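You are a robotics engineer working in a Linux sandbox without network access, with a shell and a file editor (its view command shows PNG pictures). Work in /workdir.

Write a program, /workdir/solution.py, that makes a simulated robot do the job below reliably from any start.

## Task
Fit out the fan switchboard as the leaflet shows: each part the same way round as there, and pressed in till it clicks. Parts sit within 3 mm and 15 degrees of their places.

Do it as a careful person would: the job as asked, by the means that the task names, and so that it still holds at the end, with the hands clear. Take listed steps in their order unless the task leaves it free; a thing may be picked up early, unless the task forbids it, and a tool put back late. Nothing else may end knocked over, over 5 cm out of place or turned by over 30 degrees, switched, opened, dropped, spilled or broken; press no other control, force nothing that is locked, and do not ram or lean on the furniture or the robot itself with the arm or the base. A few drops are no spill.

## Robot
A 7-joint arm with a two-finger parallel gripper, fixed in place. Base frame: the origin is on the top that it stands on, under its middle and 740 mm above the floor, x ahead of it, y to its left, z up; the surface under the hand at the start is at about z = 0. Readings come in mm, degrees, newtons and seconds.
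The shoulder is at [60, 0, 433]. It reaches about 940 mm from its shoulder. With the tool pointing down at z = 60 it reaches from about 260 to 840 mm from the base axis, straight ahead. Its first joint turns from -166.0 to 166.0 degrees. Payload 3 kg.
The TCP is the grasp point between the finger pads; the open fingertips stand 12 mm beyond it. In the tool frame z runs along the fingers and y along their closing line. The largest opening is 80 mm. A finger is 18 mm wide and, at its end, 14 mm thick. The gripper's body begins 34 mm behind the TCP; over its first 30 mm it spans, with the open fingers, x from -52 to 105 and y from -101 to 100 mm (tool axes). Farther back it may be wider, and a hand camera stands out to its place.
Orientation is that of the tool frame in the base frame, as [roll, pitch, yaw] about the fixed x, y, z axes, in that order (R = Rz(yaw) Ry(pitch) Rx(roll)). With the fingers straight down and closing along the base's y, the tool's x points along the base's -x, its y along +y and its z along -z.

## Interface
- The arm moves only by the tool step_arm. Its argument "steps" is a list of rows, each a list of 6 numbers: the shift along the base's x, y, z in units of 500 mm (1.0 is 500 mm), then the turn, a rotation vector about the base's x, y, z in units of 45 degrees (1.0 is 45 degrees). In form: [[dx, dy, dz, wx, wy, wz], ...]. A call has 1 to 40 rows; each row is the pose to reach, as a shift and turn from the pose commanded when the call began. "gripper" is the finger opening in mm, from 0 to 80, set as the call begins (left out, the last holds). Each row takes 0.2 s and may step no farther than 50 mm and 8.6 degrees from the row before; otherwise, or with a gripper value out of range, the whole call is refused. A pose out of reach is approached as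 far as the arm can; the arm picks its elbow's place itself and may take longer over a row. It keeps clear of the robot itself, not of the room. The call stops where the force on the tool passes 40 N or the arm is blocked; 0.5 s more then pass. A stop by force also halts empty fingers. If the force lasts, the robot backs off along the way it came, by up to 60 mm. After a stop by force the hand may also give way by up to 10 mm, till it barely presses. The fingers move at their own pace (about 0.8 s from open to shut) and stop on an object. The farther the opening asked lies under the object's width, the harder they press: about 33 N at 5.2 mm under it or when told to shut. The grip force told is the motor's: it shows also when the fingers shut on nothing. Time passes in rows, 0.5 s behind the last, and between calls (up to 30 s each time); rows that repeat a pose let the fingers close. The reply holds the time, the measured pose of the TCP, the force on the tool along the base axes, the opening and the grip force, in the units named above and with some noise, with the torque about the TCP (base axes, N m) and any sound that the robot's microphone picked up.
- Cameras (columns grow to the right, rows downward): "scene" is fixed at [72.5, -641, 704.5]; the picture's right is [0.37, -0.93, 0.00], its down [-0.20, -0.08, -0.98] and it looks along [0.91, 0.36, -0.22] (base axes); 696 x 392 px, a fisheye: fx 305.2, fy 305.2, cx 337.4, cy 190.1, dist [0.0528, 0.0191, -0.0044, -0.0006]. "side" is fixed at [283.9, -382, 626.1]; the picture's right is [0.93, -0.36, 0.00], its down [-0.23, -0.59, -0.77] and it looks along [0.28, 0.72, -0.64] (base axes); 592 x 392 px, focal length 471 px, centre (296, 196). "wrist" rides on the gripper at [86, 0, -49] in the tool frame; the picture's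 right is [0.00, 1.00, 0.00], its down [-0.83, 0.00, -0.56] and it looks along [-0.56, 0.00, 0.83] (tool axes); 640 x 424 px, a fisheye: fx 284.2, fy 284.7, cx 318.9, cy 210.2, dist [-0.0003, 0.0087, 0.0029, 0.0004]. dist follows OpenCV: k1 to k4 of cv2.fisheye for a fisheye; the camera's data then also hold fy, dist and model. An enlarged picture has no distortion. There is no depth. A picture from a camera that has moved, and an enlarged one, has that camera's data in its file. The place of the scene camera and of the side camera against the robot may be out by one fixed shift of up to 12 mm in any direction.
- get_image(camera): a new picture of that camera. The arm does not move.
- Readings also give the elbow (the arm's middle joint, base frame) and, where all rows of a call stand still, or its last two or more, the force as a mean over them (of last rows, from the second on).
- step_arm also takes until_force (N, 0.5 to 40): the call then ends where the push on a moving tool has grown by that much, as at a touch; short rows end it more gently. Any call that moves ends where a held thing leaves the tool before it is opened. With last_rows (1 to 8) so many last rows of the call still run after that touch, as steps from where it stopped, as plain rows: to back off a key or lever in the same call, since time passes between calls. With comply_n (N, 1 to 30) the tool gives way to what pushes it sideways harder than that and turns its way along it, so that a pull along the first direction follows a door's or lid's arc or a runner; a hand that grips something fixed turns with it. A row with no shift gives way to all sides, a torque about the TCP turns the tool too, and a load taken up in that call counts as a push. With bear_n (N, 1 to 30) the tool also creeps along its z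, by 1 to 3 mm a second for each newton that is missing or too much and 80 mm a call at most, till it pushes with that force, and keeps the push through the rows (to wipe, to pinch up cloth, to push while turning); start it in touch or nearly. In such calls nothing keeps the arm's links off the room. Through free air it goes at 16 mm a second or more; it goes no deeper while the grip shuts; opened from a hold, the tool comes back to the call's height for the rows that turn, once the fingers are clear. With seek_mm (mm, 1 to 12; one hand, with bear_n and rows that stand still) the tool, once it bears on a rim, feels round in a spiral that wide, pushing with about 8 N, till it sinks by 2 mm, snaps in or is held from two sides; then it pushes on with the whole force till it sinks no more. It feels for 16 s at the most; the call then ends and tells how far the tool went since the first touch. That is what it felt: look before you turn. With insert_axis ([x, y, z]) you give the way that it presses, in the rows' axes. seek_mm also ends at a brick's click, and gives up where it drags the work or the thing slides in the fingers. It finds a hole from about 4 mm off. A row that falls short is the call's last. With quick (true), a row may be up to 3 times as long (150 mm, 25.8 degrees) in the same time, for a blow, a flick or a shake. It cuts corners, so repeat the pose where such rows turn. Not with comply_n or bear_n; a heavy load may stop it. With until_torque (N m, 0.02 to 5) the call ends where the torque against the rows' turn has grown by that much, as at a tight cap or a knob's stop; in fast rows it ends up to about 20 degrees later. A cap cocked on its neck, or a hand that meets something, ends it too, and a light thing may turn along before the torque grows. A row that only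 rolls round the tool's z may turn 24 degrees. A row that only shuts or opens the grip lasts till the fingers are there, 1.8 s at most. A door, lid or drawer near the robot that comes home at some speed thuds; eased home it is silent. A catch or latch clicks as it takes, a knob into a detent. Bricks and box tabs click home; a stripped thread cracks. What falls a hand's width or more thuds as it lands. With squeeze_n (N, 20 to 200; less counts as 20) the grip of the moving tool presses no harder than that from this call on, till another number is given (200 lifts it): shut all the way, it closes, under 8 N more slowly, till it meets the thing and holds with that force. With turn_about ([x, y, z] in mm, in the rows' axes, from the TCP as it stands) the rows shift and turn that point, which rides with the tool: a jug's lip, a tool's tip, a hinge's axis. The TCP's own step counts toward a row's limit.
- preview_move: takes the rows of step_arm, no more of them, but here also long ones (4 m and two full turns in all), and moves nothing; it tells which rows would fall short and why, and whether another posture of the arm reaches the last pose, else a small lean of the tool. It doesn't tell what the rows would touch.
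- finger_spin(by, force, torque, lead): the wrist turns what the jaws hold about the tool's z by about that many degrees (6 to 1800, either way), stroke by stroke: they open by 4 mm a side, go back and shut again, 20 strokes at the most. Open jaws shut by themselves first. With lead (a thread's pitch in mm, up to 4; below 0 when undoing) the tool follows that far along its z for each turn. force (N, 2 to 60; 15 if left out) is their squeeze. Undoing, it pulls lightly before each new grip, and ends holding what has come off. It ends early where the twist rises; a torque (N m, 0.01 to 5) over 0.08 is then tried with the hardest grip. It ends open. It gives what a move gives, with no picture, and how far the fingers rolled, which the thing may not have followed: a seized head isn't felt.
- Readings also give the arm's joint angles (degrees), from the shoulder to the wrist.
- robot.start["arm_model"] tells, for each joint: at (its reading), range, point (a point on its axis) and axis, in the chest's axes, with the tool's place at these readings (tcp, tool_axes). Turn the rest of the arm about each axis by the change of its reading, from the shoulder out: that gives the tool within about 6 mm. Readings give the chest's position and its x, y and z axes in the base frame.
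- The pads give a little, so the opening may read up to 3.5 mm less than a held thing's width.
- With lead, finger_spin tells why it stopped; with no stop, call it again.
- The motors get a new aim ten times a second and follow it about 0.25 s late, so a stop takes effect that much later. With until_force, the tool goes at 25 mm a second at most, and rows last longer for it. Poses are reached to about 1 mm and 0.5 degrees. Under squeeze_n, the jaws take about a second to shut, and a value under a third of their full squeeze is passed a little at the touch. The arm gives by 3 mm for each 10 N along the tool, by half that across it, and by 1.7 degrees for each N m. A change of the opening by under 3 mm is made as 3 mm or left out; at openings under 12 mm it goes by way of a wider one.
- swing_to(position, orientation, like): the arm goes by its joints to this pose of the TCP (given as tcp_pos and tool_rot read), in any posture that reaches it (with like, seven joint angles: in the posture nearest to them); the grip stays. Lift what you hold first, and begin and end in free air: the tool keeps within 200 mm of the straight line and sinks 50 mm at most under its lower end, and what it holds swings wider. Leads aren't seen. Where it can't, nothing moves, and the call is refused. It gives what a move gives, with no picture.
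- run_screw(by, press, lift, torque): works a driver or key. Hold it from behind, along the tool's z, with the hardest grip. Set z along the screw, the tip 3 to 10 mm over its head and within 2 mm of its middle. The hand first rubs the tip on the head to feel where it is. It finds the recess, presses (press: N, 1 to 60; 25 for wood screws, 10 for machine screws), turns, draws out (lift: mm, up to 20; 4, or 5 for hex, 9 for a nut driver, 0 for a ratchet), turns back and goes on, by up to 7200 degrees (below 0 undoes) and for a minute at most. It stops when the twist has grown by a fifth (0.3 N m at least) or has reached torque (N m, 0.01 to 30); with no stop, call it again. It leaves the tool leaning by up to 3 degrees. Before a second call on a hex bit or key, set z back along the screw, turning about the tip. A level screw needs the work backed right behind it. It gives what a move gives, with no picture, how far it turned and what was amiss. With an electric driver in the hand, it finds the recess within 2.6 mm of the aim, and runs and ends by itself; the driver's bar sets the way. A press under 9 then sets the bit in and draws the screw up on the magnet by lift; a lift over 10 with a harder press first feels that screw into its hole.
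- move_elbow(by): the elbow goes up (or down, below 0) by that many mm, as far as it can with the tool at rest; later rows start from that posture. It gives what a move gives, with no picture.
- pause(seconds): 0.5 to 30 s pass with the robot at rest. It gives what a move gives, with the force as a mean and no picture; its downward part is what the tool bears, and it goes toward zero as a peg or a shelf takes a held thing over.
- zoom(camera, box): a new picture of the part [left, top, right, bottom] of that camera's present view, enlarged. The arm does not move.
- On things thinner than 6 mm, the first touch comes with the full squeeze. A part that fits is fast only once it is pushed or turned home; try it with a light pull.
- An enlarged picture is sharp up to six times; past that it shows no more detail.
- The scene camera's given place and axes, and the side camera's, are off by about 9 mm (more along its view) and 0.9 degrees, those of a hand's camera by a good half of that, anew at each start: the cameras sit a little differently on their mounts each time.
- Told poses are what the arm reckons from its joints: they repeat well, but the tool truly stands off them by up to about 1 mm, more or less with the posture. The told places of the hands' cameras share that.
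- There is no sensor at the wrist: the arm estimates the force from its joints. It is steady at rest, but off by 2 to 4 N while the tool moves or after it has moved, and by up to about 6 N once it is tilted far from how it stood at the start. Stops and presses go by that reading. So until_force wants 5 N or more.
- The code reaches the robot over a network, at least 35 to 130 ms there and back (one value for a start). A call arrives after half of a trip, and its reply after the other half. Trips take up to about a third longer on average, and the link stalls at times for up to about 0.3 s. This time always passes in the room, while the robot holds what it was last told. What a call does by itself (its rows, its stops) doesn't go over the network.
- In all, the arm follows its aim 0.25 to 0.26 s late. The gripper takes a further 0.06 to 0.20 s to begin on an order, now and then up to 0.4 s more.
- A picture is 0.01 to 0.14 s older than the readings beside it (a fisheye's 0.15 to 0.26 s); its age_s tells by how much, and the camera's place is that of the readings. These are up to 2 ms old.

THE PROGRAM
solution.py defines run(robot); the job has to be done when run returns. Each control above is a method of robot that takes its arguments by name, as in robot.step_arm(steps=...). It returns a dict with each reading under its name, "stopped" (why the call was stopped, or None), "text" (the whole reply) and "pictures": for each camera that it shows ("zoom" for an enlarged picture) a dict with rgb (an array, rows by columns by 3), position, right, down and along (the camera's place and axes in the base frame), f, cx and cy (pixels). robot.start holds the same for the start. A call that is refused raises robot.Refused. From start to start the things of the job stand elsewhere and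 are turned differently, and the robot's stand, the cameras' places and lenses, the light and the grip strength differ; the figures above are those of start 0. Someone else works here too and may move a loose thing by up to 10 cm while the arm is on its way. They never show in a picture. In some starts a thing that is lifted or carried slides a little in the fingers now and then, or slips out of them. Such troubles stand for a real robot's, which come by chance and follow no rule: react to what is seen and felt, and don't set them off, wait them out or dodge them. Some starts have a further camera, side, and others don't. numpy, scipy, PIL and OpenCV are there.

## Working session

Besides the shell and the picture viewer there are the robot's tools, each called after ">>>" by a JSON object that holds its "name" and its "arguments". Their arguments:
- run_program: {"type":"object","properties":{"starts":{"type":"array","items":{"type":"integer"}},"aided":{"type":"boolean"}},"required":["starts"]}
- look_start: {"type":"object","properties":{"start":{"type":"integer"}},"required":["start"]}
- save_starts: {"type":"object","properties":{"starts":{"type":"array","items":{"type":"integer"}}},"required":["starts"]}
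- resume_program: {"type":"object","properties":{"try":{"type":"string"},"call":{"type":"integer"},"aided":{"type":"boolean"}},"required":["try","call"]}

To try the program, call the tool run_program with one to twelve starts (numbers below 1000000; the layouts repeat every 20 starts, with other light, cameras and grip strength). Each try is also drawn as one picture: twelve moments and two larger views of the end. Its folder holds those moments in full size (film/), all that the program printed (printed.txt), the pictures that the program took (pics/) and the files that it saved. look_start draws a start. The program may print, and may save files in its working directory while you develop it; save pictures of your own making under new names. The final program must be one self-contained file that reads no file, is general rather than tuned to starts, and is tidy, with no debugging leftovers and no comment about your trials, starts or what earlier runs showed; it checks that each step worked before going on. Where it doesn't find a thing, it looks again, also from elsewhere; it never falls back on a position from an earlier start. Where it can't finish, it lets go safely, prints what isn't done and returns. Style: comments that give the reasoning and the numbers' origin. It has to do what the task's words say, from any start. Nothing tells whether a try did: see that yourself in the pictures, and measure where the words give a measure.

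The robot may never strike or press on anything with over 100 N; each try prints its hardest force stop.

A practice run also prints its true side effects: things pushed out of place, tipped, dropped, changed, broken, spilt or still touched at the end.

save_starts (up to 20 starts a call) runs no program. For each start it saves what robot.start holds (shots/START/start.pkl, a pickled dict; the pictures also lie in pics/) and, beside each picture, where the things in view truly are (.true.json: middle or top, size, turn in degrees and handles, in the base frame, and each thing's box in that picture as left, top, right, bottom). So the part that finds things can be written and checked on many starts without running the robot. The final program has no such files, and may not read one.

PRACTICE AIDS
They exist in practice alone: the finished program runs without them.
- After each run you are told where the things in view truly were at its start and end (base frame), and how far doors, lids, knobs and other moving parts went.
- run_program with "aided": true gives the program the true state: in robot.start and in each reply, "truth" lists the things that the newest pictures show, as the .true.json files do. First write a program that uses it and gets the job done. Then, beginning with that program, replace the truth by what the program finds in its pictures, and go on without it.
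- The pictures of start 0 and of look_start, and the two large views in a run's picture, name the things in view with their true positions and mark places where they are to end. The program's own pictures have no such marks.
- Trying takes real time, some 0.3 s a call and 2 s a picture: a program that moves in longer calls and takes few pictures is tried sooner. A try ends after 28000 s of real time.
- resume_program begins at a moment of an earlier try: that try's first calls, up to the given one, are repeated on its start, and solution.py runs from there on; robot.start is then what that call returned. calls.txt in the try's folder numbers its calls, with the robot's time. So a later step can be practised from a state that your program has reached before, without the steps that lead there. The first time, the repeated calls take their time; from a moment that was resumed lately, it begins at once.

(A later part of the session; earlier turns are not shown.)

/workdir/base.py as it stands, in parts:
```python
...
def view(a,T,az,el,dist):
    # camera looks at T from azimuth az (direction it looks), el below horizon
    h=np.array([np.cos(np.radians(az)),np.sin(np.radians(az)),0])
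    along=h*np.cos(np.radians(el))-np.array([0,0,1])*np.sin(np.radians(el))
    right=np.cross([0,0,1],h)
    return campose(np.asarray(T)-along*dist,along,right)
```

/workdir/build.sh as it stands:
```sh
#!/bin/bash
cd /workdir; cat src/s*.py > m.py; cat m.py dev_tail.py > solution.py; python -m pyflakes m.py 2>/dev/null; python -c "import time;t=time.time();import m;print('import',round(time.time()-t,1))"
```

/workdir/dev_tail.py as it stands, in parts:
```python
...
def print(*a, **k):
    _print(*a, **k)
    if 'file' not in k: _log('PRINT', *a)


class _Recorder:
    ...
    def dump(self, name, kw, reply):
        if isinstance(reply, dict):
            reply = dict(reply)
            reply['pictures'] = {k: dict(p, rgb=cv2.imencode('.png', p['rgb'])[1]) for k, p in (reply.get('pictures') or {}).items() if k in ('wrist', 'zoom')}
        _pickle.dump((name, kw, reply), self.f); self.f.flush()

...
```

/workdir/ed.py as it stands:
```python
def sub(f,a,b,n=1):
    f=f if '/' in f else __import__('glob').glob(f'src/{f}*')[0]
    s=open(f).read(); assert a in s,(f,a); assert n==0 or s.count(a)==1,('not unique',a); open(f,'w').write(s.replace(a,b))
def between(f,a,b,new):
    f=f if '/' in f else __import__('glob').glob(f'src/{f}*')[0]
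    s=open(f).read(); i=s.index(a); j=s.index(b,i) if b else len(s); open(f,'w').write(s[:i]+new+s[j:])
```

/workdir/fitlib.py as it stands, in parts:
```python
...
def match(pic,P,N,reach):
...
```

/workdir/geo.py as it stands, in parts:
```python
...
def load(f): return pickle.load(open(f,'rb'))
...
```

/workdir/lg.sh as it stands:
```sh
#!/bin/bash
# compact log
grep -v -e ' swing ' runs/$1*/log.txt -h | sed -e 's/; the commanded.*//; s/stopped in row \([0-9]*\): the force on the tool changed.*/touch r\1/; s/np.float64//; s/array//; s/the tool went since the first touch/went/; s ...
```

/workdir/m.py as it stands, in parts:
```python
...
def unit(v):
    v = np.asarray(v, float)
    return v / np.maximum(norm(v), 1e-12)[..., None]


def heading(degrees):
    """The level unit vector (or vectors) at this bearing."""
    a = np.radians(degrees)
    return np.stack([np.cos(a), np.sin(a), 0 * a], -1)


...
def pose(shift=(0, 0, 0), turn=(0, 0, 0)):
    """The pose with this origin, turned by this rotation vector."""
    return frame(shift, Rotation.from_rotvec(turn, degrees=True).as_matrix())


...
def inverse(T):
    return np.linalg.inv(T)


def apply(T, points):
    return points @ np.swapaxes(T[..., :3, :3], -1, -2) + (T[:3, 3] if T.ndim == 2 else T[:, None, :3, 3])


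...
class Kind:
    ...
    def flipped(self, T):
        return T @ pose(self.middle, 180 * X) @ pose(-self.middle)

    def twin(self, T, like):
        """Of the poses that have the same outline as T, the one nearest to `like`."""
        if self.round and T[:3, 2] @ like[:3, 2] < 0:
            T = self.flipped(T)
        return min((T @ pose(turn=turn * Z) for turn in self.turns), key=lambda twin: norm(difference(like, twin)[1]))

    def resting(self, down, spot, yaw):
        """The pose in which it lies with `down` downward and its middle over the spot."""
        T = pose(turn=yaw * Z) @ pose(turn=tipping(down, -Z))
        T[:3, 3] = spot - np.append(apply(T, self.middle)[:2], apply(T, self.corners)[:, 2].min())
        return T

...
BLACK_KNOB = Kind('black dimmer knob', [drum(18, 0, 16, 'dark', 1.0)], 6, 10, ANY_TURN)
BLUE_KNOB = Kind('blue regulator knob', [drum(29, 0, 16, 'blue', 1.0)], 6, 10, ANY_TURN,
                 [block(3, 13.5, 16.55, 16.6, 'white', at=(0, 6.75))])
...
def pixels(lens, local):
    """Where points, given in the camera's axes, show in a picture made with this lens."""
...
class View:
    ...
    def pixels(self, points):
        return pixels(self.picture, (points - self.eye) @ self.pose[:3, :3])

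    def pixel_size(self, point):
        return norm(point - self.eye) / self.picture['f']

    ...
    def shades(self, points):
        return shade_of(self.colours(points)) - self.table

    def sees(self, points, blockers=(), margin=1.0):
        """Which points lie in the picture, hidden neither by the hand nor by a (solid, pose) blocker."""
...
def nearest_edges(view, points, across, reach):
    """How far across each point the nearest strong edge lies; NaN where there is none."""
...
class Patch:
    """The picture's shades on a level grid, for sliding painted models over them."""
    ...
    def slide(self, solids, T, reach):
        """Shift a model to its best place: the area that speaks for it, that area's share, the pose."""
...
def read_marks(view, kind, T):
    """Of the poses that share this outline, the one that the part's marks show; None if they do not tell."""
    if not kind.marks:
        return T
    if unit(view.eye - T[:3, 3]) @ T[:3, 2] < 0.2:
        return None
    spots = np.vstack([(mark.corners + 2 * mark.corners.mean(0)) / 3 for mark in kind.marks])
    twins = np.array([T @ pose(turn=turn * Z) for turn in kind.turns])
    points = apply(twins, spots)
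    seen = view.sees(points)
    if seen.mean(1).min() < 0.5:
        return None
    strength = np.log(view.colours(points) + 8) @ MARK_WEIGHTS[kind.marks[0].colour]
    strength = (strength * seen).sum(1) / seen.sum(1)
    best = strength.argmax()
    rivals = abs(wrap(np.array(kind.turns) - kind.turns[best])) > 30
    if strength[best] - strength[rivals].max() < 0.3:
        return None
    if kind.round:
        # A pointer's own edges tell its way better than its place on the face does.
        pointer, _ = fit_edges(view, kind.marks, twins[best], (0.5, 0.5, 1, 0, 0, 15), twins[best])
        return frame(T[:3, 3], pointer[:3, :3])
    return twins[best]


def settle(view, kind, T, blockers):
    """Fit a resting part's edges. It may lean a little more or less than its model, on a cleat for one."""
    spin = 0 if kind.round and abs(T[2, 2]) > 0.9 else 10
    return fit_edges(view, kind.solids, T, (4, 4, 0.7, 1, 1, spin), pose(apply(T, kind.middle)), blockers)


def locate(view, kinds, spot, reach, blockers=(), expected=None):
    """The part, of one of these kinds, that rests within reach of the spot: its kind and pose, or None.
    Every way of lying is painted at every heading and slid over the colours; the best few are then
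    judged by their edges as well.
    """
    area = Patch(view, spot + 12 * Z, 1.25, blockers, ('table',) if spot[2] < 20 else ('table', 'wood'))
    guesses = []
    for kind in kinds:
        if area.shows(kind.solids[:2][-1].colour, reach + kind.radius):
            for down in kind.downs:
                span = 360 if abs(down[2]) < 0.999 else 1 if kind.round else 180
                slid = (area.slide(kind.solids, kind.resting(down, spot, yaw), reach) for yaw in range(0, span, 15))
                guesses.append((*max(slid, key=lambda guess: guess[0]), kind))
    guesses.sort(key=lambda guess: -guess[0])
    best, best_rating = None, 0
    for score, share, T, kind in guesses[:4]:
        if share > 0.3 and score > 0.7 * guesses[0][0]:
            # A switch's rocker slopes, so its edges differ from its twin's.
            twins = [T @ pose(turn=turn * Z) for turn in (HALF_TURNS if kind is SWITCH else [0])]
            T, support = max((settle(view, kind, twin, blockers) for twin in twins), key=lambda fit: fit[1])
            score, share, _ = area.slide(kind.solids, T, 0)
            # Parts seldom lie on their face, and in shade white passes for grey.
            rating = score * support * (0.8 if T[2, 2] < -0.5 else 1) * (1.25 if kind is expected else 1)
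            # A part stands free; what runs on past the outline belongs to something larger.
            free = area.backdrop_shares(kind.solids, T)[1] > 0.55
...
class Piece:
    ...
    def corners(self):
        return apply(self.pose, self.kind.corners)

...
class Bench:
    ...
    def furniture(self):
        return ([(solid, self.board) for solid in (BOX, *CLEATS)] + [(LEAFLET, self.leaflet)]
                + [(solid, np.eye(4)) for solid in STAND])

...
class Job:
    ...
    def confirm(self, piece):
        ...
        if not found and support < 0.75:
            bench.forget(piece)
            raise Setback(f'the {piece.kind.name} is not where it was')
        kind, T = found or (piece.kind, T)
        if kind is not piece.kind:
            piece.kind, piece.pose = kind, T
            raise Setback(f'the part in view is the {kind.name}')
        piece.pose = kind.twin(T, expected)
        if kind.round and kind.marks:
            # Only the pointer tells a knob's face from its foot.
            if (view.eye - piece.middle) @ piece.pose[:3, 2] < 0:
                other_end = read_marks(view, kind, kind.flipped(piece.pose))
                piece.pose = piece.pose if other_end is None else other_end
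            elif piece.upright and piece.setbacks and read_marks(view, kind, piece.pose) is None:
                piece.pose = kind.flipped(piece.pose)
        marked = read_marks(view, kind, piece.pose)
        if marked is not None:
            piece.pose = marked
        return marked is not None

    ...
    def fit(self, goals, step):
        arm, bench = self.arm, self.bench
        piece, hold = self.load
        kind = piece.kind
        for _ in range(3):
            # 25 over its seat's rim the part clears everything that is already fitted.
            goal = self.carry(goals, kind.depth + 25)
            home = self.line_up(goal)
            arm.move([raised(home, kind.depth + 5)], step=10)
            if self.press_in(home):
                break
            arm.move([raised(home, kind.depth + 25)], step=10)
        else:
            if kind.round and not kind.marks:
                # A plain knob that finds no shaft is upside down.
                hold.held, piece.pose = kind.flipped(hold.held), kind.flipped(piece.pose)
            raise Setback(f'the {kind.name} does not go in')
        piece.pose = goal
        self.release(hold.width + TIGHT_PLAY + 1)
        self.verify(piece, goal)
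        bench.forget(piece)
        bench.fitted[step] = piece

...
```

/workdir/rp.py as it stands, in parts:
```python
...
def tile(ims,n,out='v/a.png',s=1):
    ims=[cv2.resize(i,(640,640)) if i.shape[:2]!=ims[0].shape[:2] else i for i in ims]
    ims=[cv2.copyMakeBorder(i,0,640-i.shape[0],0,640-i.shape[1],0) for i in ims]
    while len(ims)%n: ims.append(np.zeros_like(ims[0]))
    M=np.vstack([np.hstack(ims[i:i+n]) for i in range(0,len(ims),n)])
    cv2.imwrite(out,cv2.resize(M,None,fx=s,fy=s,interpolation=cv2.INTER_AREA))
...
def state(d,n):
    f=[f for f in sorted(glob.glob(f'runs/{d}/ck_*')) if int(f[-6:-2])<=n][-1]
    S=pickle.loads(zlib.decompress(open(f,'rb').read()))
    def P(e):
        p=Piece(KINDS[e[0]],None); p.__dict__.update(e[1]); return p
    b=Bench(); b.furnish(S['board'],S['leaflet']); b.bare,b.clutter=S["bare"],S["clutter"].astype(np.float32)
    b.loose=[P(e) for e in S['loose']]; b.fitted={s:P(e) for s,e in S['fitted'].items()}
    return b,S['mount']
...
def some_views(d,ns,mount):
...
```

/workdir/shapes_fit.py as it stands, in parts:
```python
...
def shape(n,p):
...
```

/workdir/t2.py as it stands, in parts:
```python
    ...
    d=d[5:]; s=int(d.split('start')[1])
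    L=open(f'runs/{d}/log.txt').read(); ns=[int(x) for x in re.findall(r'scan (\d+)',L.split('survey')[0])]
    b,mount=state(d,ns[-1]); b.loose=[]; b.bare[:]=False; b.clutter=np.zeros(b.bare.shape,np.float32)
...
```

View /workdir/runs/020_start57/film.png

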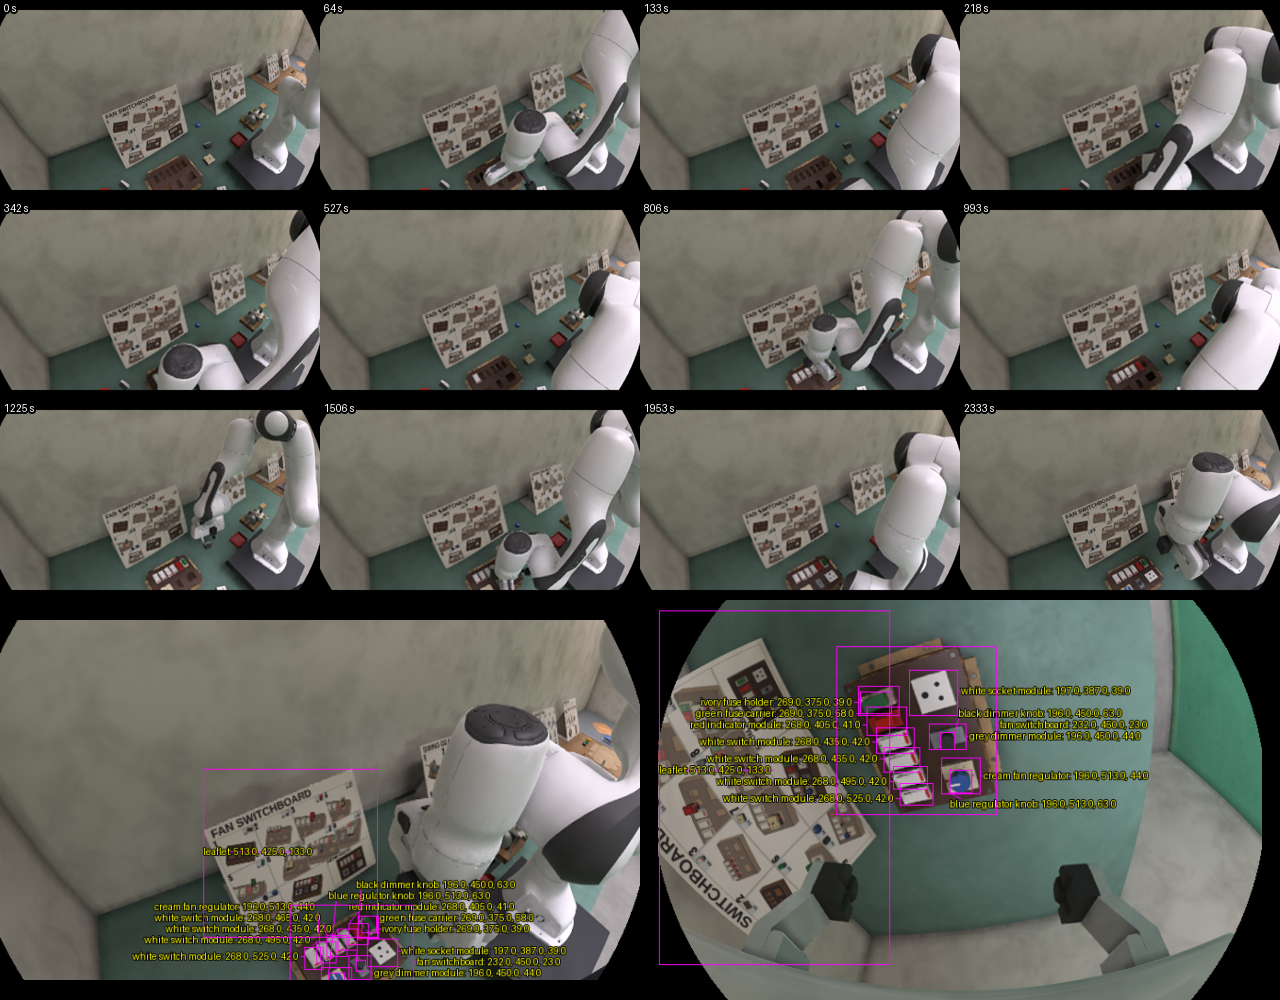

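```bash
cd /workdir && ./lg.sh 020_start57 150 | awk '/step 10/{p=1} p' | grep -v -e 'seat \[' -e 'call ' -e PRINT | head -90
```

```text
== 756 t1323 step 10 black dimmer knob [ 42.3 373.2 9. ] up-0.00 y176
 confirm 760 [-7.4 0.2 9. ] [12.6 89.1 0.7] [0.99, 0.99, 0.65]
 confirm 766 [ 0.1 -0.2 0.3] [ 0.2 -0.2 0. ] [0.55, 0.97, 0.97]
 take 770 [ 93. 384. 16. -46. 13. -75.] w 17.9 reads 16.8 cost 3.5
 put 780 [ 95. 445. 64. -0. 35. -180.]
== 780 t1361 step 10 black dimmer knob [ 19.4 445.4 9. ] up0.00 y5
 confirm 784 [-0.2 0. 0.5] [ 0.1 -0.3 -0. ] [0.97, 0.71, 0.71]
 take 788 [ 95. 439. 15. 0. 0. -180.] w 18.0 reads 17.0 cost 0.3
 put 800 [ 95. 447. 60. 0. 0. -2.]
== 800 t1396 step 10 black dimmer knob [ 20.9 436. 9. ] up0.00 y-173
 confirm 810 [ 2.1 0.6 -0.8] [ 0.3 -0.3 0. ] [0.9, 0.57, 0.56]
 take 814 [ 95. 453. 17. -1. 32. -181.] w 18.0 reads 16.8 cost 2.7
 put 824 [ 95. 452. 63. -1. 50. -2.]
== 824 t1438 step 10 black dimmer knob [ 19.9 445.3 0. ] up1.00 y95
 confirm 828 [1.2 1.9 0.3] [ 0. -0.1 0.9] [0.75, 1.0, 1.0]
 take 832 [ 95. 449. 18. 0. 0. -31.] w 17.9 reads 16.8 cost 0.0
 line_up 836 in hand [-0.3 0.9 -0.7] [-0. -0. -0.] [1.0, 1.0] home [ 1.2 0.4 33.8] [ 0. 0.2 -0.2]
 press 841 False [-2.5 -2.7 -8.7] [-0.3 0.1 0.2] F [-1.2, -1.4, 2.0]
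 line_up 846 in hand [0. 0.2 0. ] [-0. 0. -0.] [1.0, 1.0] home [ 1. 1. 35.4] [0.3 0. 0.2]
 press 851 False [-0.3 -2.8 -8.3] [-0.2 -0.2 -0.1] F [-0.9, 1.6, 4.0]
 line_up 856 in hand [-0.1 0. 0.2] [-0.1 -0. -0. ] [1.0, 1.0] home [ 0.7 0.8 34.8] [0.2 0.2 0.1]
 press 861 False [ 0.5 -2.4 -8.5] [0.2 0.1 0. ] F [-1.6, 1.7, 3.6]
 SETBACK 862 in fit the black dimmer knob does not go in
 put 877 [ 95. 455. 64. 0. 0. -168.]
 scan 881 [195. 448.] + [] - []
== 881 t1564 step 10 black dimmer knob [ 20. 452. 16.] up-1.00 y53
 confirm 885 [ 2. 2.1 -0.7] [ 0.4 -0. -1.3] [0.98, 0.91, 0.56]
 take 889 [ 95. 462. 17. 23. 27. -139.] w 17.9 reads 16.6 cost 2.9
 put 899 [ 95. 461. 63. -0. 52. -0.]
== 899 t1594 step 10 black dimmer knob [ 19.5 460.7 9. ] up-0.00 y5
 confirm 909 [-2.7 -0.3 0.7] [-0.1 0.6 -0. ] [0.97, 0.68, 0.67]
 take 913 [ 95. 454. 15. 0. 0. -180.] w 18.0 reads 17.0 cost 0.3
 put 925 [ 95. 454. 60. -0. -0. -1.]
== 925 t1640 step 10 black dimmer knob [ 20.9 444.1 9. ] up-0.00 y-173
 confirm 935 [ 3.5 -0. -0.3] [-0.1 -0.2 0. ] [0.95, 0.54, 0.57]
 take 939 [ 96. 461. 17. -0. 32. -181.] w 18.0 reads 16.8 cost 2.6
 SETBACK 941 in travel the arm stopped in row 25: the held thing left the tool
 fallen 950 black dimmer knob 120 None
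 fallen 950 black dimmer knob 25 [ 65.7 -219.5 44.7] up0.15 y-142
 scan 950 [ 17. 459.] + ['black dimmer knob [ 10. 376. 46.] up0.1'] - []
== 950 t1678 step 10 black dimmer knob [ 13.3 383.3 44.7] up0.15 y128
 fallen 954 black dimmer knob 25 [ 78.2 -251.3 9. ] up-0.00 y-115
 confirm 954 [-32.4 -29.2 2.2] [ 7.7 -4.5 -1.4] [0.48, 0.27, 0.36]
 confirm 958 [-0.8 0.1 -1.7] [-0.7 -2.6 0. ] [0.27, 0.36, 0.97]
 confirm 964 [-0.6 0.4 1.2] [-0. -0.5 -0. ] [1.0, 0.8, 0.79]
 take 968 [ 101. 387. 16. 3. 4. -141.] w 18.0 reads 17.0 cost 1.3
 put 980 [ 94. 485. 61. -1. -5. 13.]
== 980 t1735 step 10 black dimmer knob [ 26.7 476.1 9. ] up0.00 y-10
 confirm 990 [-0.4 0.4 -0.6] [0.2 0.3 0. ] [0.9, 0.6, 0.58]
 take 994 [ 94. 492. 17. 7. 32. -167.] w 18.0 reads 16.8 cost 2.7
 put 1004 [ 94. 490. 63. -14. 48. -16.]
== 1004 t1772 step 10 black dimmer knob [ 27.6 485.2 0. ] up1.00 y124
 confirm 1010 [0.2 1. 0.4] [-0. -0.1 -0. ] [0.99, 0.77, 1.0]
 take 1014 [ 94. 487. 18. 0. 0. -90.] w 17.9 reads 16.8 cost 0.0
 line_up 1021 in hand [-0.6 0.7 -0.8] [0.1 0.1 0. ] [1.0, 1.0] home [ 0.4 0.1 34.3] [-0. 0.1 -0.2]
 press 1026 False [ 3.8 -1.1 -8.9] [-0.3 -0.1 0.1] F [-0.9, 1.9, 4.2]
 line_up 1031 in hand [-0.2 0.1 -0. ] [-0.1 -0.1 0. ] [1.0, 1.0] home [ 0.6 0.7 34.4] [-0.2 -0.2 -0. ]
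 press 1036 False [-1.1 -2.8 -8.6] [ 0.2 0.1 -0.3] F [-2.7, 0.6, 3.4]
 line_up 1041 in hand [-0.2 0. -0.1] [-0. 0. -0.] [1.0, 1.0] home [-0.4 0.4 34.7] [ 0.3 -0.1 0.2]
 press 1046 False [-0.3 -3.5 -8.5] [ 0. -0. 0.1] F [-2.0, -0.4, 3.6]
 SETBACK 1047 in fit the black dimmer knob does not go in
 put 1056 [ 94. 483. 64. 0. 0. 9.]
 scan 1060 [195. 449.] + [] - []
== 1060 t1891 step 10 black dimmer knob [ 28. 484. 16.] up-1.00 y-155
 confirm 1070 [ 3.4 2.7 -0.1] [0.1 0.1 0.6] [0.9, 0.91, 0.52]
 take 1074 [ 94. 487. 17. -11. 31. -200.] w 18.0 reads 17.0 cost 2.7
 put 1084 [ 94. 492. 64. -0. 49. -0.]
== 1084 t1933 step 10 black dimmer knob [ 27.7 493.4 9. ] up0.00 y4
 confirm 1088 [ 0.2 3.3 -3.5] [-1.2 -0.1 -0. ] [0.99, 0.8, 0.79]
 take 1092 [ 93. 490. 15. 0. 0. -2.] w 18.0 reads 17.0 cost 0.0
 put 1104 [ 94. 485. 61. 0. 0. -181.]
== 1104 t1970 step 10 black dimmer knob [ 28.7 476. 9. ] up-0.00 y-175
 confirm 1108 [-0.1 -0.7 -0.2] [0.5 0.1 0. ] [0.93, 0.45, 0.48]
 take 1112 [ 94. 493. 17. -1. 32. -181.] w 18.0 reads 16.8 cost 2.7
 SETBACK 1114 in travel the arm stopped in row 27: the held thing left the tool
 fallen 1123 black dimmer knob 120 None
 fallen 1123 black dimmer knob 25 [ 30.8 -235.7 3.9] up0.99 y-179
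 scan 1123 [ 28. 491.] + ['black dimmer knob [ -2. 418. 12.] up1.0'] - []
== 1123 t2000 step 10 black dimmer knob [ -3. 418.2 3.9] up0.99 y91
 confirm 1127 [ 0.3 0.1 -0.6] [0.4 0.2 0. ] [1.0, 1.0, 0.92]
 take 1131 [ 98. 422. 22. 0. 0. -52.] w 18.0 reads 16.8 cost 0.0
 line_up 1135 in hand [-1.4 1.2 -4.2] [-2.3 -4.1 -0. ] [0.67, 0.83] home [-1. 0.9 30.8] [-0. -4.7 -0.2]
 press 1140 False [ 0.8 -3.2 -8. ] [-0.2 0.2 -0. ] F [-1.6, 0.8, 4.0]
 line_up 1145 in hand [-0.3 0.2 0.6] [0. 0.1 0. ] [1.0, 1.0] home [-1.7 1. 34.9] [0.2 0.3 0.2]
 press 1150 False [-2.3 -1.3 -8.5] [-0.2 -0. -0.1] F [-2.7, 1.0, 3.7]
 line_up 1155 in hand [ 0.1 -0. 0.2] [0. 0. 0.] [1.0, 1.0] home [-2.5 1.3 34.7] [ 0.1 -0. -0. ]
 press 1160 False [-0.6 -3. -8.2] [-0.1 -0.1 0.1] F [-3.5, 2.5, 3.3]
 SETBACK 1161 in fit the black dimmer knob does not go in
 put 1170 [ 95. 440. 68. -0. -4. 6.]
 scan 1176 [194. 447.] + [] - []
```

```bash
cd /workdir && ./lg.sh 020_start52 170 | awk '/step 10/{p=1} p' | grep -v -e PRINT | head -50
```

```text
== 1055 t1901 step 10 black dimmer knob [345.6 -82.1 9. ] up-0.00 y112
 fallen 1062 black dimmer knob 25 [ 95.2 -149.9 16. ] up-1.00 y37
 confirm 1062 [-7.5 -2.9 8.6] [11. 89.2 -0.7] [0.86, 0.95, 0.99]
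 confirm 1070 [1. 4.7 0.3] [0. 0.3 0.6] [0.66, 0.93, 0.92]
 take 1074 [-14. 300. 16. -28. -16. 61.] w 18.0 reads 17.0 cost 3.8
 call 1082 t 1949.5 {'until_force': 8} [570.4, -28.9, 19.2] F [0.0, -1.5, -0.3] w 17.0 touch r8
 put 1085 [ -3. 511. 64. 0. 49. 0.]
== 1085 t1954 step 10 black dimmer knob [573.4 -28.3 9. ] up0.00 y87
 confirm 1095 [-5. -0. 0.2] [ 0.1 -0.1 -0. ] [0.97, 0.8, 0.8]
 take 1099 [ -3. 506. 15. 0. 0. -179.] w 18.0 reads 17.2 cost 0.3
 put 1111 [ -3. 506. 60. -0. 0. 2.]
== 1111 t2001 step 10 black dimmer knob [556. -27.4 9. ] up0.00 y-95
 confirm 1119 [2.1 0.1 0. ] [ 0.1 -0.1 -0. ] [0.98, 0.52, 0.44]
 take 1123 [ -3. 513. 17. 1. 32. -178.] w 18.0 reads 17.2 cost 2.7
 put 1131 [ -3. 511. 64. 1. 50. 2.]
== 1131 t2039 step 10 black dimmer knob [565.3 -28.1 0. ] up1.00 y-3
 confirm 1137 [-0.3 1.2 0.1] [-0. 0. 0.] [1.0, 0.51, 0.99]
 take 1141 [ -3. 507. 18. 0. 0. -120.] w 18.0 reads 17.2 cost 0.0
 seat [ 0.6 0.9 -0.3] [-0. -0. 0.3] [0.9]
 line_up 1148 in hand [-0.5 -0.1 -0.5] [ 0.1 -0.2 0. ] [0.96, 0.96] home [ 1. 0.1 35.5] [-0.4 0. 0. ]
 call 1150 t 2070.3 {'until_force': 8} [449.0, -195.8, 81.9] F [0.2, -0.3, -0.5] w 17.3 stopped in row 3: the force on the tool passed its limit at 40 N (the readings are
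 call 1152 t 2088.4 {'bear_n': 30, 'seek_mm': 3} [448.1, -199.1, 79.9] F [3.5, 1.3, 5.6] w 17.2 went: [-0.9, -3.1, -1.9]
 call 1154 t 2092.1 {'bear_n': 30} [447.2, -198.4, 79.8] F [-4.7, 2.8, 29.5] w 17.2 
 call 1159 t 2100.0 {'bear_n': 30} [449.0, -195.7, 75.4] F [-7.2, 3.4, 29.3] w 0.0 
 press 1160 False [ 0.3 0.1 -3. ] [-0.2 -0.3 0.1] F [-1.8, 0.7, 7.7]
 SETBACK 1164 in carry the black dimmer knob is not in the fingers as planned
 fallen 1171 black dimmer knob 120 [ 32.6 -42.4 45.9] up1.00 y-83
 scan 1171 [ 451. -197.] + ['black dimmer knob [ 418. -189. 54.] up1.0'] - []
== 1171 t2114 step 10 black dimmer knob [ 417.8 -189.9 45.9] up1.00 y97
 fallen 1175 black dimmer knob 25 None
 confirm 1175 [-1.2 -2.7 -0.3] [0.4 0. 0. ] [0.46, 0.24, 0.42]
 take 1179 [-28. 406. 69. 0. 0. -58.] w 17.5 reads 16.5 cost 3.2
 put 1185 [ -4. 442. 69. -0. 0. -23.]
== 1185 t2147 step 10 black dimmer knob [499.6 -28.5 0. ] up1.00 y86
 confirm 1191 [ 2. 1.4 -0.5] [ 0. -0.1 0.6] [0.54, 1.0, 1.0]
 take 1195 [ -4. 442. 18. 0. 0. 59.] w 18.0 reads 17.0 cost 0.0
 seat [-0.4 0. -0.3] [ 0. -0. 0.3] [0.89]
 line_up 1199 in hand [ 0.1 -0.7 -0.2] [0. 0. 0.] [1.0, 1.0] home [ 0.7 -0.4 35.1] [-0. 0.1 -0.2]
 call 1201 t 2171.7 {'until_force': 8} [449.3, -195.8, 74.4] F [1.4, 0.3, -1.2] w 16.8 touch r5
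 call 1203 t 2179.6 {'bear_n': 30, 'seek_mm': 3} [448.8, -197.3, 70.9] F [2.3, 1.3, -4.3] w 16.8 went: [-0.9, -1.3, -3.0]|heard: snap|sank
 press 1204 True [-0.1 -1.5 1.8] [-0.5 -0.4 0.1] F [1.8, 1.6, -5.2]
 seat [-1.5 -0.6 -0.3] [ 0. -0. -0.] [0.93]
 verify 1207 [-0.1 -0. -0. ] [ 0.3 -0.2 0. ] [0.93, 0.97] clicked
== 1207 t2184 step 11 blue regulator knob [ 394.5 -373.9 -0. ] up1.00 y90
 confirm 1211 [ 0.6 0.5 -0. ] [ 0.2 0.1 -129.2] [0.99, 0.54, 1.0]
 confirm 1215 [0.6 0.1 0.1] [ 0. 0. -0.1] [0.98, 0.58, 0.99]
 take 1219 [-48. 502. 18. 0. 0. 51.] w 28.9 reads 27.9 cost 1.0
 seat [ 1.2 0.8 -0.3] [-0. 0. 0.] [0.9]
 line_up 1223 in hand [-0.3 -0.6 -2.1] [-0.6 0.9 -2.1] [1.0, 0.96] home [-0.9 0.8 33.4] [-0.1 -1. -2.1]
 call 1225 t 2213.5 {'until_force': 8} [512.8, -196.9, 76.0] F [-0.3, -0.7, 0.5] w 27.9 touch r5
```

```bash
cd /workdir && cat > e6.py <<'E'
from rp import *
ims=[]
for d,ns in (('020_start57',[760,828,885,1010,1070,1127,836,1021]),('020_start52',[1062,1137,1191,1199])):
    b,mount=state(d,ns[0]); V=some_views(d,ns,mount)
    for n in ns:
        im=V[n].picture['rgb'][:,:,::-1]; h=im.shape[0]; c=im[h//2-h//5:h//2+h//5,h//2-h//5:h//2+h//5]
        c=(255*(cv2.resize(c,(640,640),interpolation=cv2.INTER_CUBIC)/255.).clip(0,1)**(1/1.8)).astype(np.uint8).copy()
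        cv2.putText(c,f'{d[-2:]} {n}',(10,50),0,1.6,(0,255,255),3); ims.append(c)
tile(ims,4,s=0.45)
E
python e6.py
```

```text
(no output)
```

View /workdir/v/a.png

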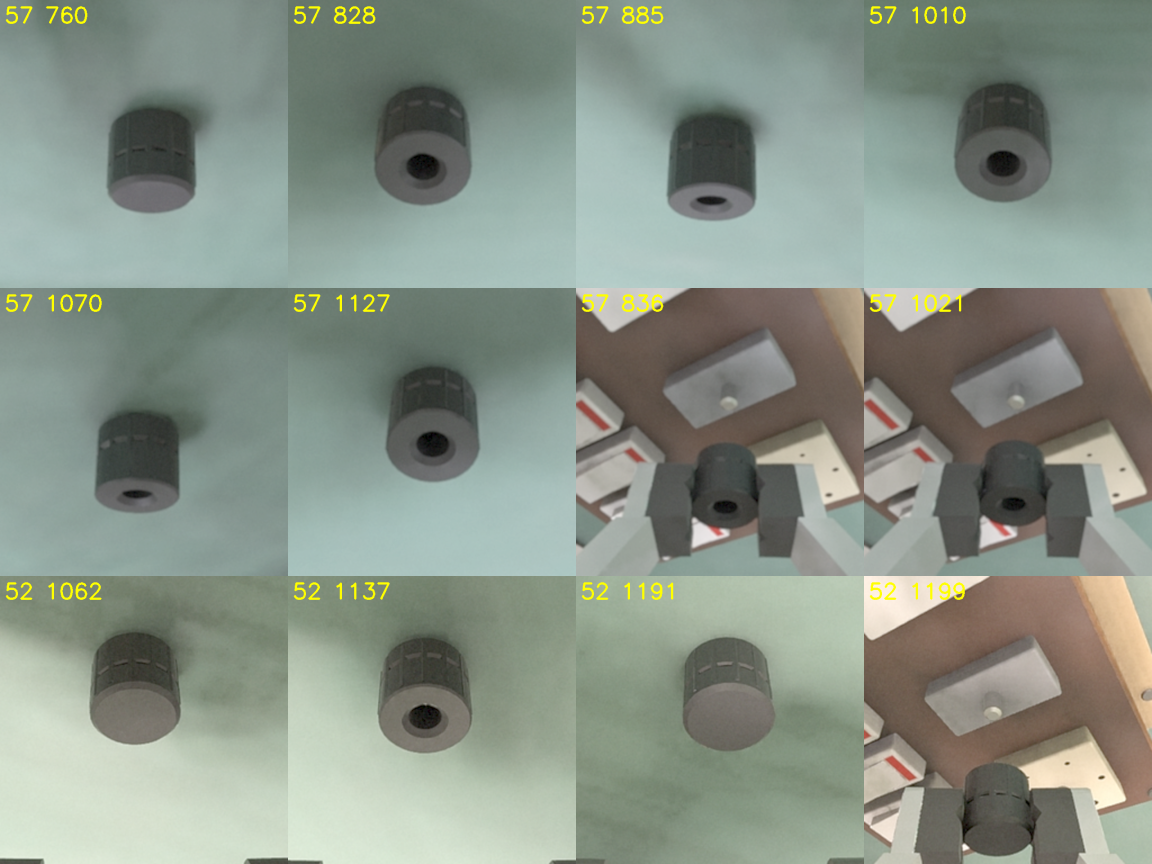

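```bash
cd /workdir && cat > e7.py <<'E'
from rp import *
import re,sys
rows=[]
for d in sorted(glob.glob('runs/01[789]_*')+glob.glob('runs/020_*')):
    d=d[5:]
    try: L=open(f'runs/{d}/log.txt').read().split('\n')
    except FileNotFoundError: continue
    cur=None; ns=[]
    for l in L:
        if l.startswith('=='): cur=BLACK_KNOB if 'black dimmer knob' in l else BLUE_KNOB if 'blue regulator knob' in l else None
        m_=re.match(r'\s+confirm (\d+)',l)
        if m_ and cur: ns.append((int(m_[1]),cur))
    if not ns: continue
    b,mount=state(d,ns[0][0]); V=some_views(d,[n for n,_ in ns],mount)
    for n,k in ns:
        v=V[n]; ray=v.pose[:3,2]; spot=v.eye+ray*(8-v.eye[2])/ray[2]
        f=locate(v,[k],spot*(1,1,0),25,b.furniture(),k)
        if not f: continue
        T=f[1]; foot=T if (v.eye-T[:3,3])@T[:3,2]<0 else k.flipped(T)
        c=-unit(v.eye-foot[:3,3])@foot[:3,2]
        ring=heading(np.arange(0,360,30)); P=apply(foot,np.vstack([1.5*ring,6.5*ring])).reshape(2,12,3)
        a,r=np.median(v.shades(P)[...,0],1)
        im=v.picture['rgb'][:,:,::-1]; u=v.pixels(apply(T,k.middle)); w=int(22/v.pixel_size(T[:3,3]))
        crop=cv2.getRectSubPix(np.ascontiguousarray(im),(2*w,2*w),tuple(map(float,u)))
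        rows.append((k.name[:4],d,n,c,r-a,v.sees(P).mean(),cv2.resize(crop,(100,100))))
pickle.dump(rows,open('v/knobs.pkl','wb'))
rows.sort(key=lambda r:(r[0],r[4]))
ims=[]
for r in rows:
    c=(255*(r[6]/255.)**(1/1.7)).astype(np.uint8).copy(); cv2.putText(c,f'{r[4]:.2f} c{r[3]:.1f}',(2,12),0,0.42,(0,0,255),1); ims.append(c)
while len(ims)%13: ims.append(ims[0]*0)
cv2.imwrite('v/a.png',np.vstack([np.hstack(ims[i:i+13]) for i in range(0,len(ims),13)])); print(len(rows))
E
time python e7.py
```

```text
89
real	0m24.459s
user	0m38.694s
sys	0m1.659s
```

View /workdir/v/a.png

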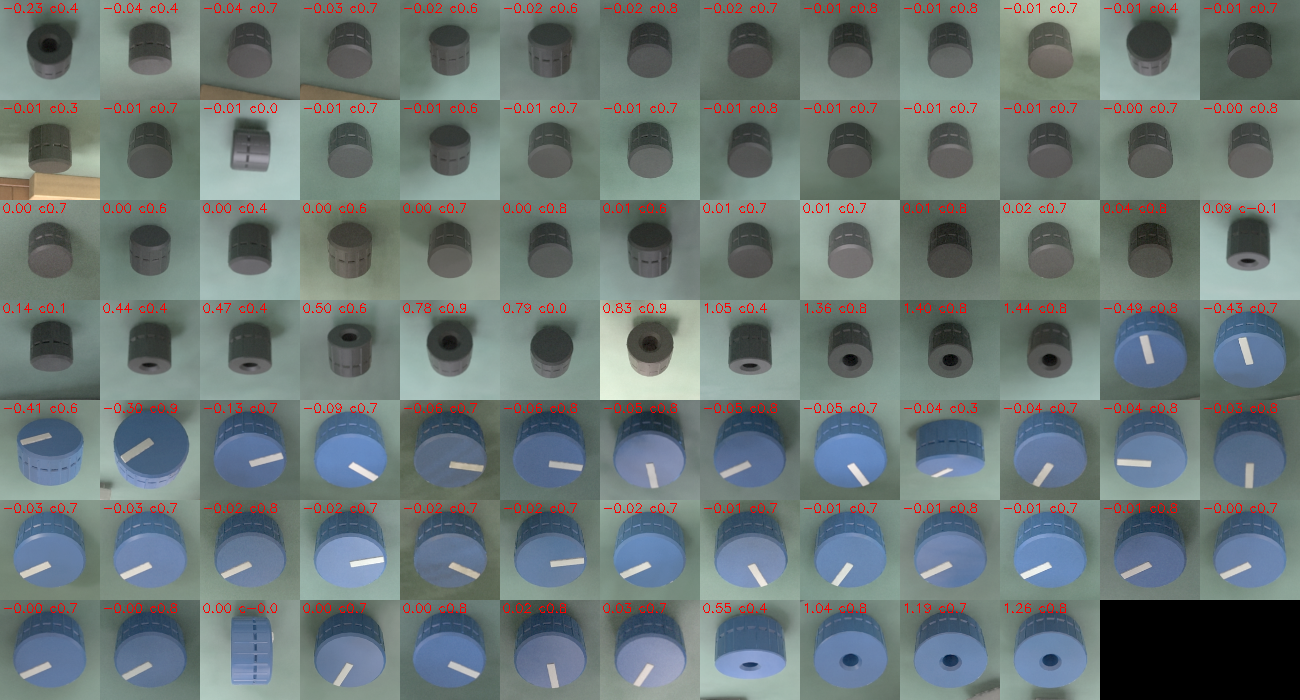

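```bash
cd /workdir && cat > e8.py <<'E'
from rp import *
rows=pickle.load(open('v/knobs.pkl','rb'))
sel=[r for r in rows if r[0]=='blac' and (r[4]<-0.1 or r[3]<0.2)]+[r for r in rows if r[0]=='blac'][::9]+[r for r in rows if r[0]=='blue' and (r[3]<0.65 or r[3]>0.85)]
def rim(v,k,T):
    foot=T if (v.eye-T[:3,3])@T[:3,2]<0 else k.flipped(T)
    r=k.corners[:,0].max()-0.6; ring=heading(np.arange(0,360,10))
    sight=unit(apply(inverse(foot),v.eye)); ring=ring[ring@sight>0.2]
    if len(ring)<3: return -1
    P=apply(foot,ring*r+0.4*Z); N=unit(np.cross(np.cross(ring,Z)@foot[:3,:3].T,v.eye-P))
    return np.mean(abs(nearest_edges(v,P,N,1.5))<0.9)
for name,d,n,c,x,_,_ in sel:
    k=BLACK_KNOB if name=='blac' else BLUE_KNOB
    b,mount=state(d,n); v=some_views(d,[n],mount)[n]; ray=v.pose[:3,2]; spot=(v.eye+ray*(8-v.eye[2])/ray[2])*(1,1,0)
    bl=b.furniture(); area=Patch(v,spot+12*Z,1.25,bl); out=[]
    for down in k.downs:
        for yaw in (range(0,180,15) if abs(down[2])<0.9 else [0] if down[2]<0 else []):
            s,sh,T=area.slide(k.solids,k.resting(down,spot,yaw),25); T,sup=settle(v,k,T,bl); s2,sh,_=area.slide(k.solids,T,0)
            out.append((round(s2*sup),'st' if abs(down[2])>.9 else yaw,round(s),round(sup,2),round(rim(v,k,T),2)))
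    print(name,d,n,f'c{c:.1f} x{x:.2f}',*[f'{o[1]}:{o[0]}/{o[2]}/s{o[3]}/r{o[4]}' for o in sorted(out,key=lambda o:-o[0])[:4]])
E
time python e8.py
```

```text
blac 019_start45 1035 c0.1 x0.14 st:504/117/s1.0/r1.0 75:313/281/s0.63/r0.62 60:312/295/s0.62/r0.75 90:308/60/s0.63/r0.75
blac 019_start45 1233 c0.0 x0.79 45:490/442/s0.96/r1.0 60:485/444/s0.95/r1.0 st:258/436/s0.54/r0.87 150:238/418/s0.67/r0.88
blac 020_start57 810 c0.4 x-0.23 120:432/256/s0.9/r1.0 90:429/315/s0.9/r1.0 105:429/370/s0.9/r1.0 st:219/353/s0.59/r0.5
blac 020_start57 885 c-0.1 x0.09 st:336/238/s0.82/r1.0 75:259/128/s0.62/r0.46 60:252/202/s0.61/r0.38 45:248/150/s0.6/r0.43
blac 020_start57 954 c0.0 x-0.01 60:250/231/s0.94/r1.0 90:243/210/s0.93/r1.0 75:237/268/s0.91/r1.0 st:127/206/s0.6/r0.67
blac 017_start30 633 c0.7 x0.00 st:287/345/s1.0/r0.93 150:196/265/s0.88/r0.87 120:192/281/s0.82/r0.8 135:190/298/s0.8/r0.8
blac 018_start18 1266 c0.7 x-0.01 st:314/349/s0.98/r0.93 60:244/295/s0.83/r0.93 45:237/330/s0.81/r0.93 30:218/320/s0.78/r0.94
blac 019_start45 1198 c0.4 x1.05 st:433/337/s0.95/r1.0 45:297/224/s0.68/r0.85 15:288/195/s0.68/r0.85 30:276/273/s0.66/r0.85
blac 020_start51 601 c0.7 x-0.04 st:329/370/s1.0/r1.0 60:199/314/s0.77/r0.67 75:191/306/s0.78/r0.6 45:183/273/s0.78/r0.87
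blac 020_start57 784 c0.6 x-0.02 105:316/345/s0.96/r1.0 90:315/336/s0.99/r0.73 120:306/292/s0.94/r0.87 75:252/287/s0.76/r0.87
blac 020_start57 1070 c0.4 x0.44 st:436/368/s0.9/r1.0 120:288/345/s0.59/r0.85 105:284/289/s0.58/r0.77 45:243/354/s0.54/r0.4
blue 019_start43 2061 c0.4 x0.55 st:1056/820/s0.99/r1.0 0:-249/-1629/s0.51/r0.5 150:-465/-1568/s0.43/r0.56 165:-472/-1341/s0.49/r0.69
blue 019_start43 2077 c0.6 x-0.41 150:734/733/s1.0/r0.8 135:731/801/s1.0/r1.0 120:727/716/s1.0/r0.87 165:281/608/s0.49/r0.47
blue 019_start43 2081 c-0.0 x0.00 135:522/517/s0.96/r1.0 120:521/344/s0.97/r1.0 150:520/467/s0.96/r1.0 165:201/260/s0.46/r0.56
blue 019_start43 2107 c0.9 x-0.30 105:1994/1127/s0.99/r1.0 90:1988/1438/s0.99/r1.0 75:1983/1227/s0.99/r1.0 60:985/907/s0.59/r0.57
blue 019_start44 1659 c0.3 x-0.04 st:1305/1380/s0.97/r1.0 150:92/92/s0.43/r0.38 165:92/81/s0.38/r0.4 135:80/-421/s0.4/r0.44
real	0m9.044s
user	0m14.840s
sys	0m0.747s
```

```bash
cd /workdir && python - <<'E'
from ed import *
sub('s3','''def settle(view, kind, T, blockers):''','''def read_ends(view, kind, T):
    """A knob's pose with its foot, which has the bore, at the right end; unchanged if neither end is in plain view."""
    foot_in_view = T if (view.eye - T[:3, 3]) @ T[:3, 2] < 0 else kind.flipped(T)
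    ring = heading(np.arange(0, 360, 30))
    points = apply(foot_in_view, np.array([1.5 * ring, 6.5 * ring]))
    if unit(foot_in_view[:3, 3] - view.eye) @ foot_in_view[:3, 2] < 0.3 or not view.sees(points).all():
        return T
    # In log brightness the bore lies 0.4 or more under the ring round it; a face is even to within 0.05.
    middle, around = np.median(view.shades(points)[..., 0], 1)
    return foot_in_view if around - middle > 0.2 else kind.flipped(foot_in_view)


def settle(view, kind, T, blockers):''')
sub('s3','''                span = 360 if abs(down[2]) < 0.999 else 1 if kind.round else 180
                slid = (area.slide(kind.solids, kind.resting(down, spot, yaw), reach) for yaw in range(0, span, 15))
                guesses.append((*max(slid, key=lambda guess: guess[0]), kind))
    guesses.sort(key=lambda guess: -guess[0])
    best, best_rating = None, 0
    for score, share, T, kind in guesses[:4]:
''','''                standing = abs(down[2]) > 0.999
                if kind.round:
                    # A knob's colours hardly tell which way it lies, so it gets a guess for every 60 degrees.
                    sectors = [[0]] if standing else np.arange(0, 180, 15).reshape(3, -1)
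                else:
                    sectors = [range(0, 180 if standing else 360, 15)]
                for yaws in sectors:
                    slid = (area.slide(kind.solids, kind.resting(down, spot, yaw), reach) for yaw in yaws)
                    guesses.append((*max(slid, key=lambda guess: guess[0]), kind))
    guesses.sort(key=lambda guess: -guess[0])
    best, best_rating = None, 0
    for score, share, T, kind in guesses[:6]:
''')
sub('s2','''        if self.round and T[:3, 2] @ like[:3, 2] < 0:''','''        if self.round and T[:3, 2] @ like[:3, 2] < -0.5:''')
between('s7','''        if kind.round and kind.marks:
            # Only the pointer''','''        marked = read_marks(view, kind, piece.pose)
        if marked is not None:''','''        if kind.round:
            piece.pose = read_ends(view, kind, piece.pose)
''')
sub('s7','''            if kind.round and not kind.marks:
                # A plain knob that finds no shaft is upside down.
                hold.held, piece.pose = kind.flipped(hold.held), kind.flipped(piece.pose)
''','')
E
./build.sh; python e7.py; cat t2.py; ./lg.sh 020_start53 170 | awk '/step 6/{p=1} /step 7/{p=0} p'
```

```text
import 0.5
91
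from rp import *
import t_scan,re,sys
# re-run survey scans and all confirms of earlier tries with the present vision
for d in sorted(glob.glob(f'runs/{sys.argv[1]}*')):
    d=d[5:]; s=int(d.split('start')[1])
    L=open(f'runs/{d}/log.txt').read(); ns=[int(x) for x in re.findall(r'scan (\d+)',L.split('survey')[0])]
    b,mount=state(d,ns[-1]); b.loose=[]; b.bare[:]=False; b.clutter=np.zeros(b.bare.shape,np.float32)
    for n,v in views(d,mount,set(ns)).items(): b.scan(v,v.eye-v.pose[:3,2]*v.eye[2]/v.pose[2,2])
    print(d,len(b.loose),[x for x in t_scan.check(b,s) if 'as' not in x or x.split(' as ')[0] not in x.split(' as ')[1]])
== 445 t804 step 6 green fuse carrier [477.4 275.5 7.9] up0.00 y3
 confirm 449 [-0.2 0.8 0. ] [0.3 0.4 0.1] [0.96, 0.82, 0.82]
 take 453 [ 32. 492. 15. 0. 0. -61.] w 32.0 reads 31.3 cost 0.0
 put 462 [ 37. 539. 60. -0. -0. -180.]
== 462 t836 step 6 green fuse carrier [473.8 316.3 8. ] up-0.00 y127
 confirm 466 [-0.2 0.5 1.4] [-0.1 0.8 -0.1] [0.82, 0.88, 0.88]
 take 470 [ 37. 542. 16. 0. 32. -180.] w 32.0 reads 31.2 cost 2.4
 put 480 [ 38. 545. 67. -0. 50. -0.]
== 480 t870 step 6 green fuse carrier [485.5 333.1 0. ] up1.00 y-52
 fallen 484 green fuse carrier 25 [-178.8 -173.8 0. ] up1.00 y-97
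 confirm 484 [1.2 0.3 0. ] [0. 0. 0.6] [0.97, 0.58, 0.61]
 take 488 [ 38. 539. 26. 0. 0. -1.] w 32.0 reads 31.1 cost 0.0
 seat [ 0.2 -0.4 0.4] [-0.1 -0. -0.3] [0.95]
 line_up 492 in hand [5. 0.3 1.4] [ 0. -11.6 -0. ] [0.72, 0.9] home [ 0.4 0.7 35.2] [ -0.2 -11.6 0.5]
 call 494 t 896.3 {'until_force': 8} [453.6, 4.8, 79.4] F [-0.1, 1.5, 1.8] w 31.1 touch r3
 call 496 t 912.7 {'bear_n': 30, 'seek_mm': 3} [450.2, 0.9, 77.5] F [-1.4, -0.7, 5.6] w 31.1 went: [-3.5, -4.0, -1.7]|sank
 press 497 False [ 3.2 0.1 -9. ] [ 0.7 -1. -0.3] F [0.0, -0.1, 1.5]
 seat [0.3 0.3 0.6] [-0.1 0.1 -0. ] [0.92]
 line_up 502 in hand [-9.4 0.3 -2.2] [-0.1 11.8 -0.1] [0.68, 0.79] home [10.3 0.7 28.7] [ 0. 12.1 0.2]
 call 504 t 921.1 {'until_force': 8} [451.7, 1.6, 80.0] F [0.1, -0.5, 0.6] w 31.1 touch r4
 call 506 t 927.8 {'bear_n': 30, 'seek_mm': 3} [453.8, 3.8, 70.4] F [-0.9, 0.0, 3.9] w 31.1 went: [2.1, 2.4, -9.8]|heard: snap|sank
 press 507 True [-3.2 0.1 2.9] [ 0.3 -0.3 0.1] F [0.8, 0.0, -0.7]
 seat [1. 0.1 0.2] [-0.1 -0. -0.1] [0.92]
 verify 510 [ 0.3 -0. -0.3] [-0. 0.3 0.2] [0.92, 1.0] clicked
```

View /workdir/v/a.png

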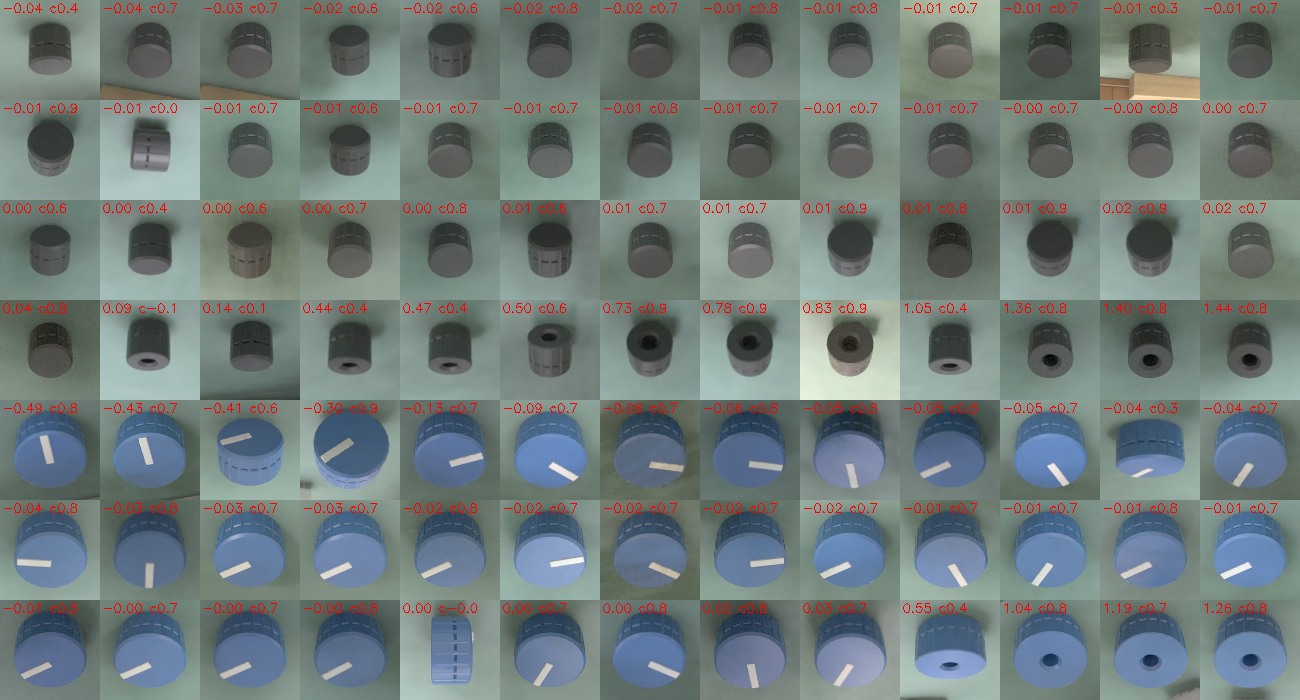

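```bash
cd /workdir && sed -i 's/v.pose\[2,2\])$/v.pose[2,2],False)/' t2.py && (time python t2.py 020) 2>&1 | cut -c1-250; python t2.py 017 | cut -c1-250
```

```text
020_start46 12 []
020_start47 12 []
020_start49 12 []
020_start50 12 []
020_start51 12 []
020_start52 10 ['ivory fuse holder as white switch [ 1.4  0.7 -0.1] 0deg', 'MISSING white socket [ 238. -275.   15.]', 'MISSING white switch [497. -75.  11.]']
020_start53 12 []
020_start54 12 []
020_start55 12 []
020_start57 11 ['MISSING grey dimmer [296. 178.  11.]']

real	1m52.302s
user	2m53.997s
sys	0m0.807s
017_start30 12 []
017_start31 12 []
017_start32 12 []
017_start33 12 []
017_start34 12 []
017_start35 12 []
017_start36 12 []
017_start37 12 []
```

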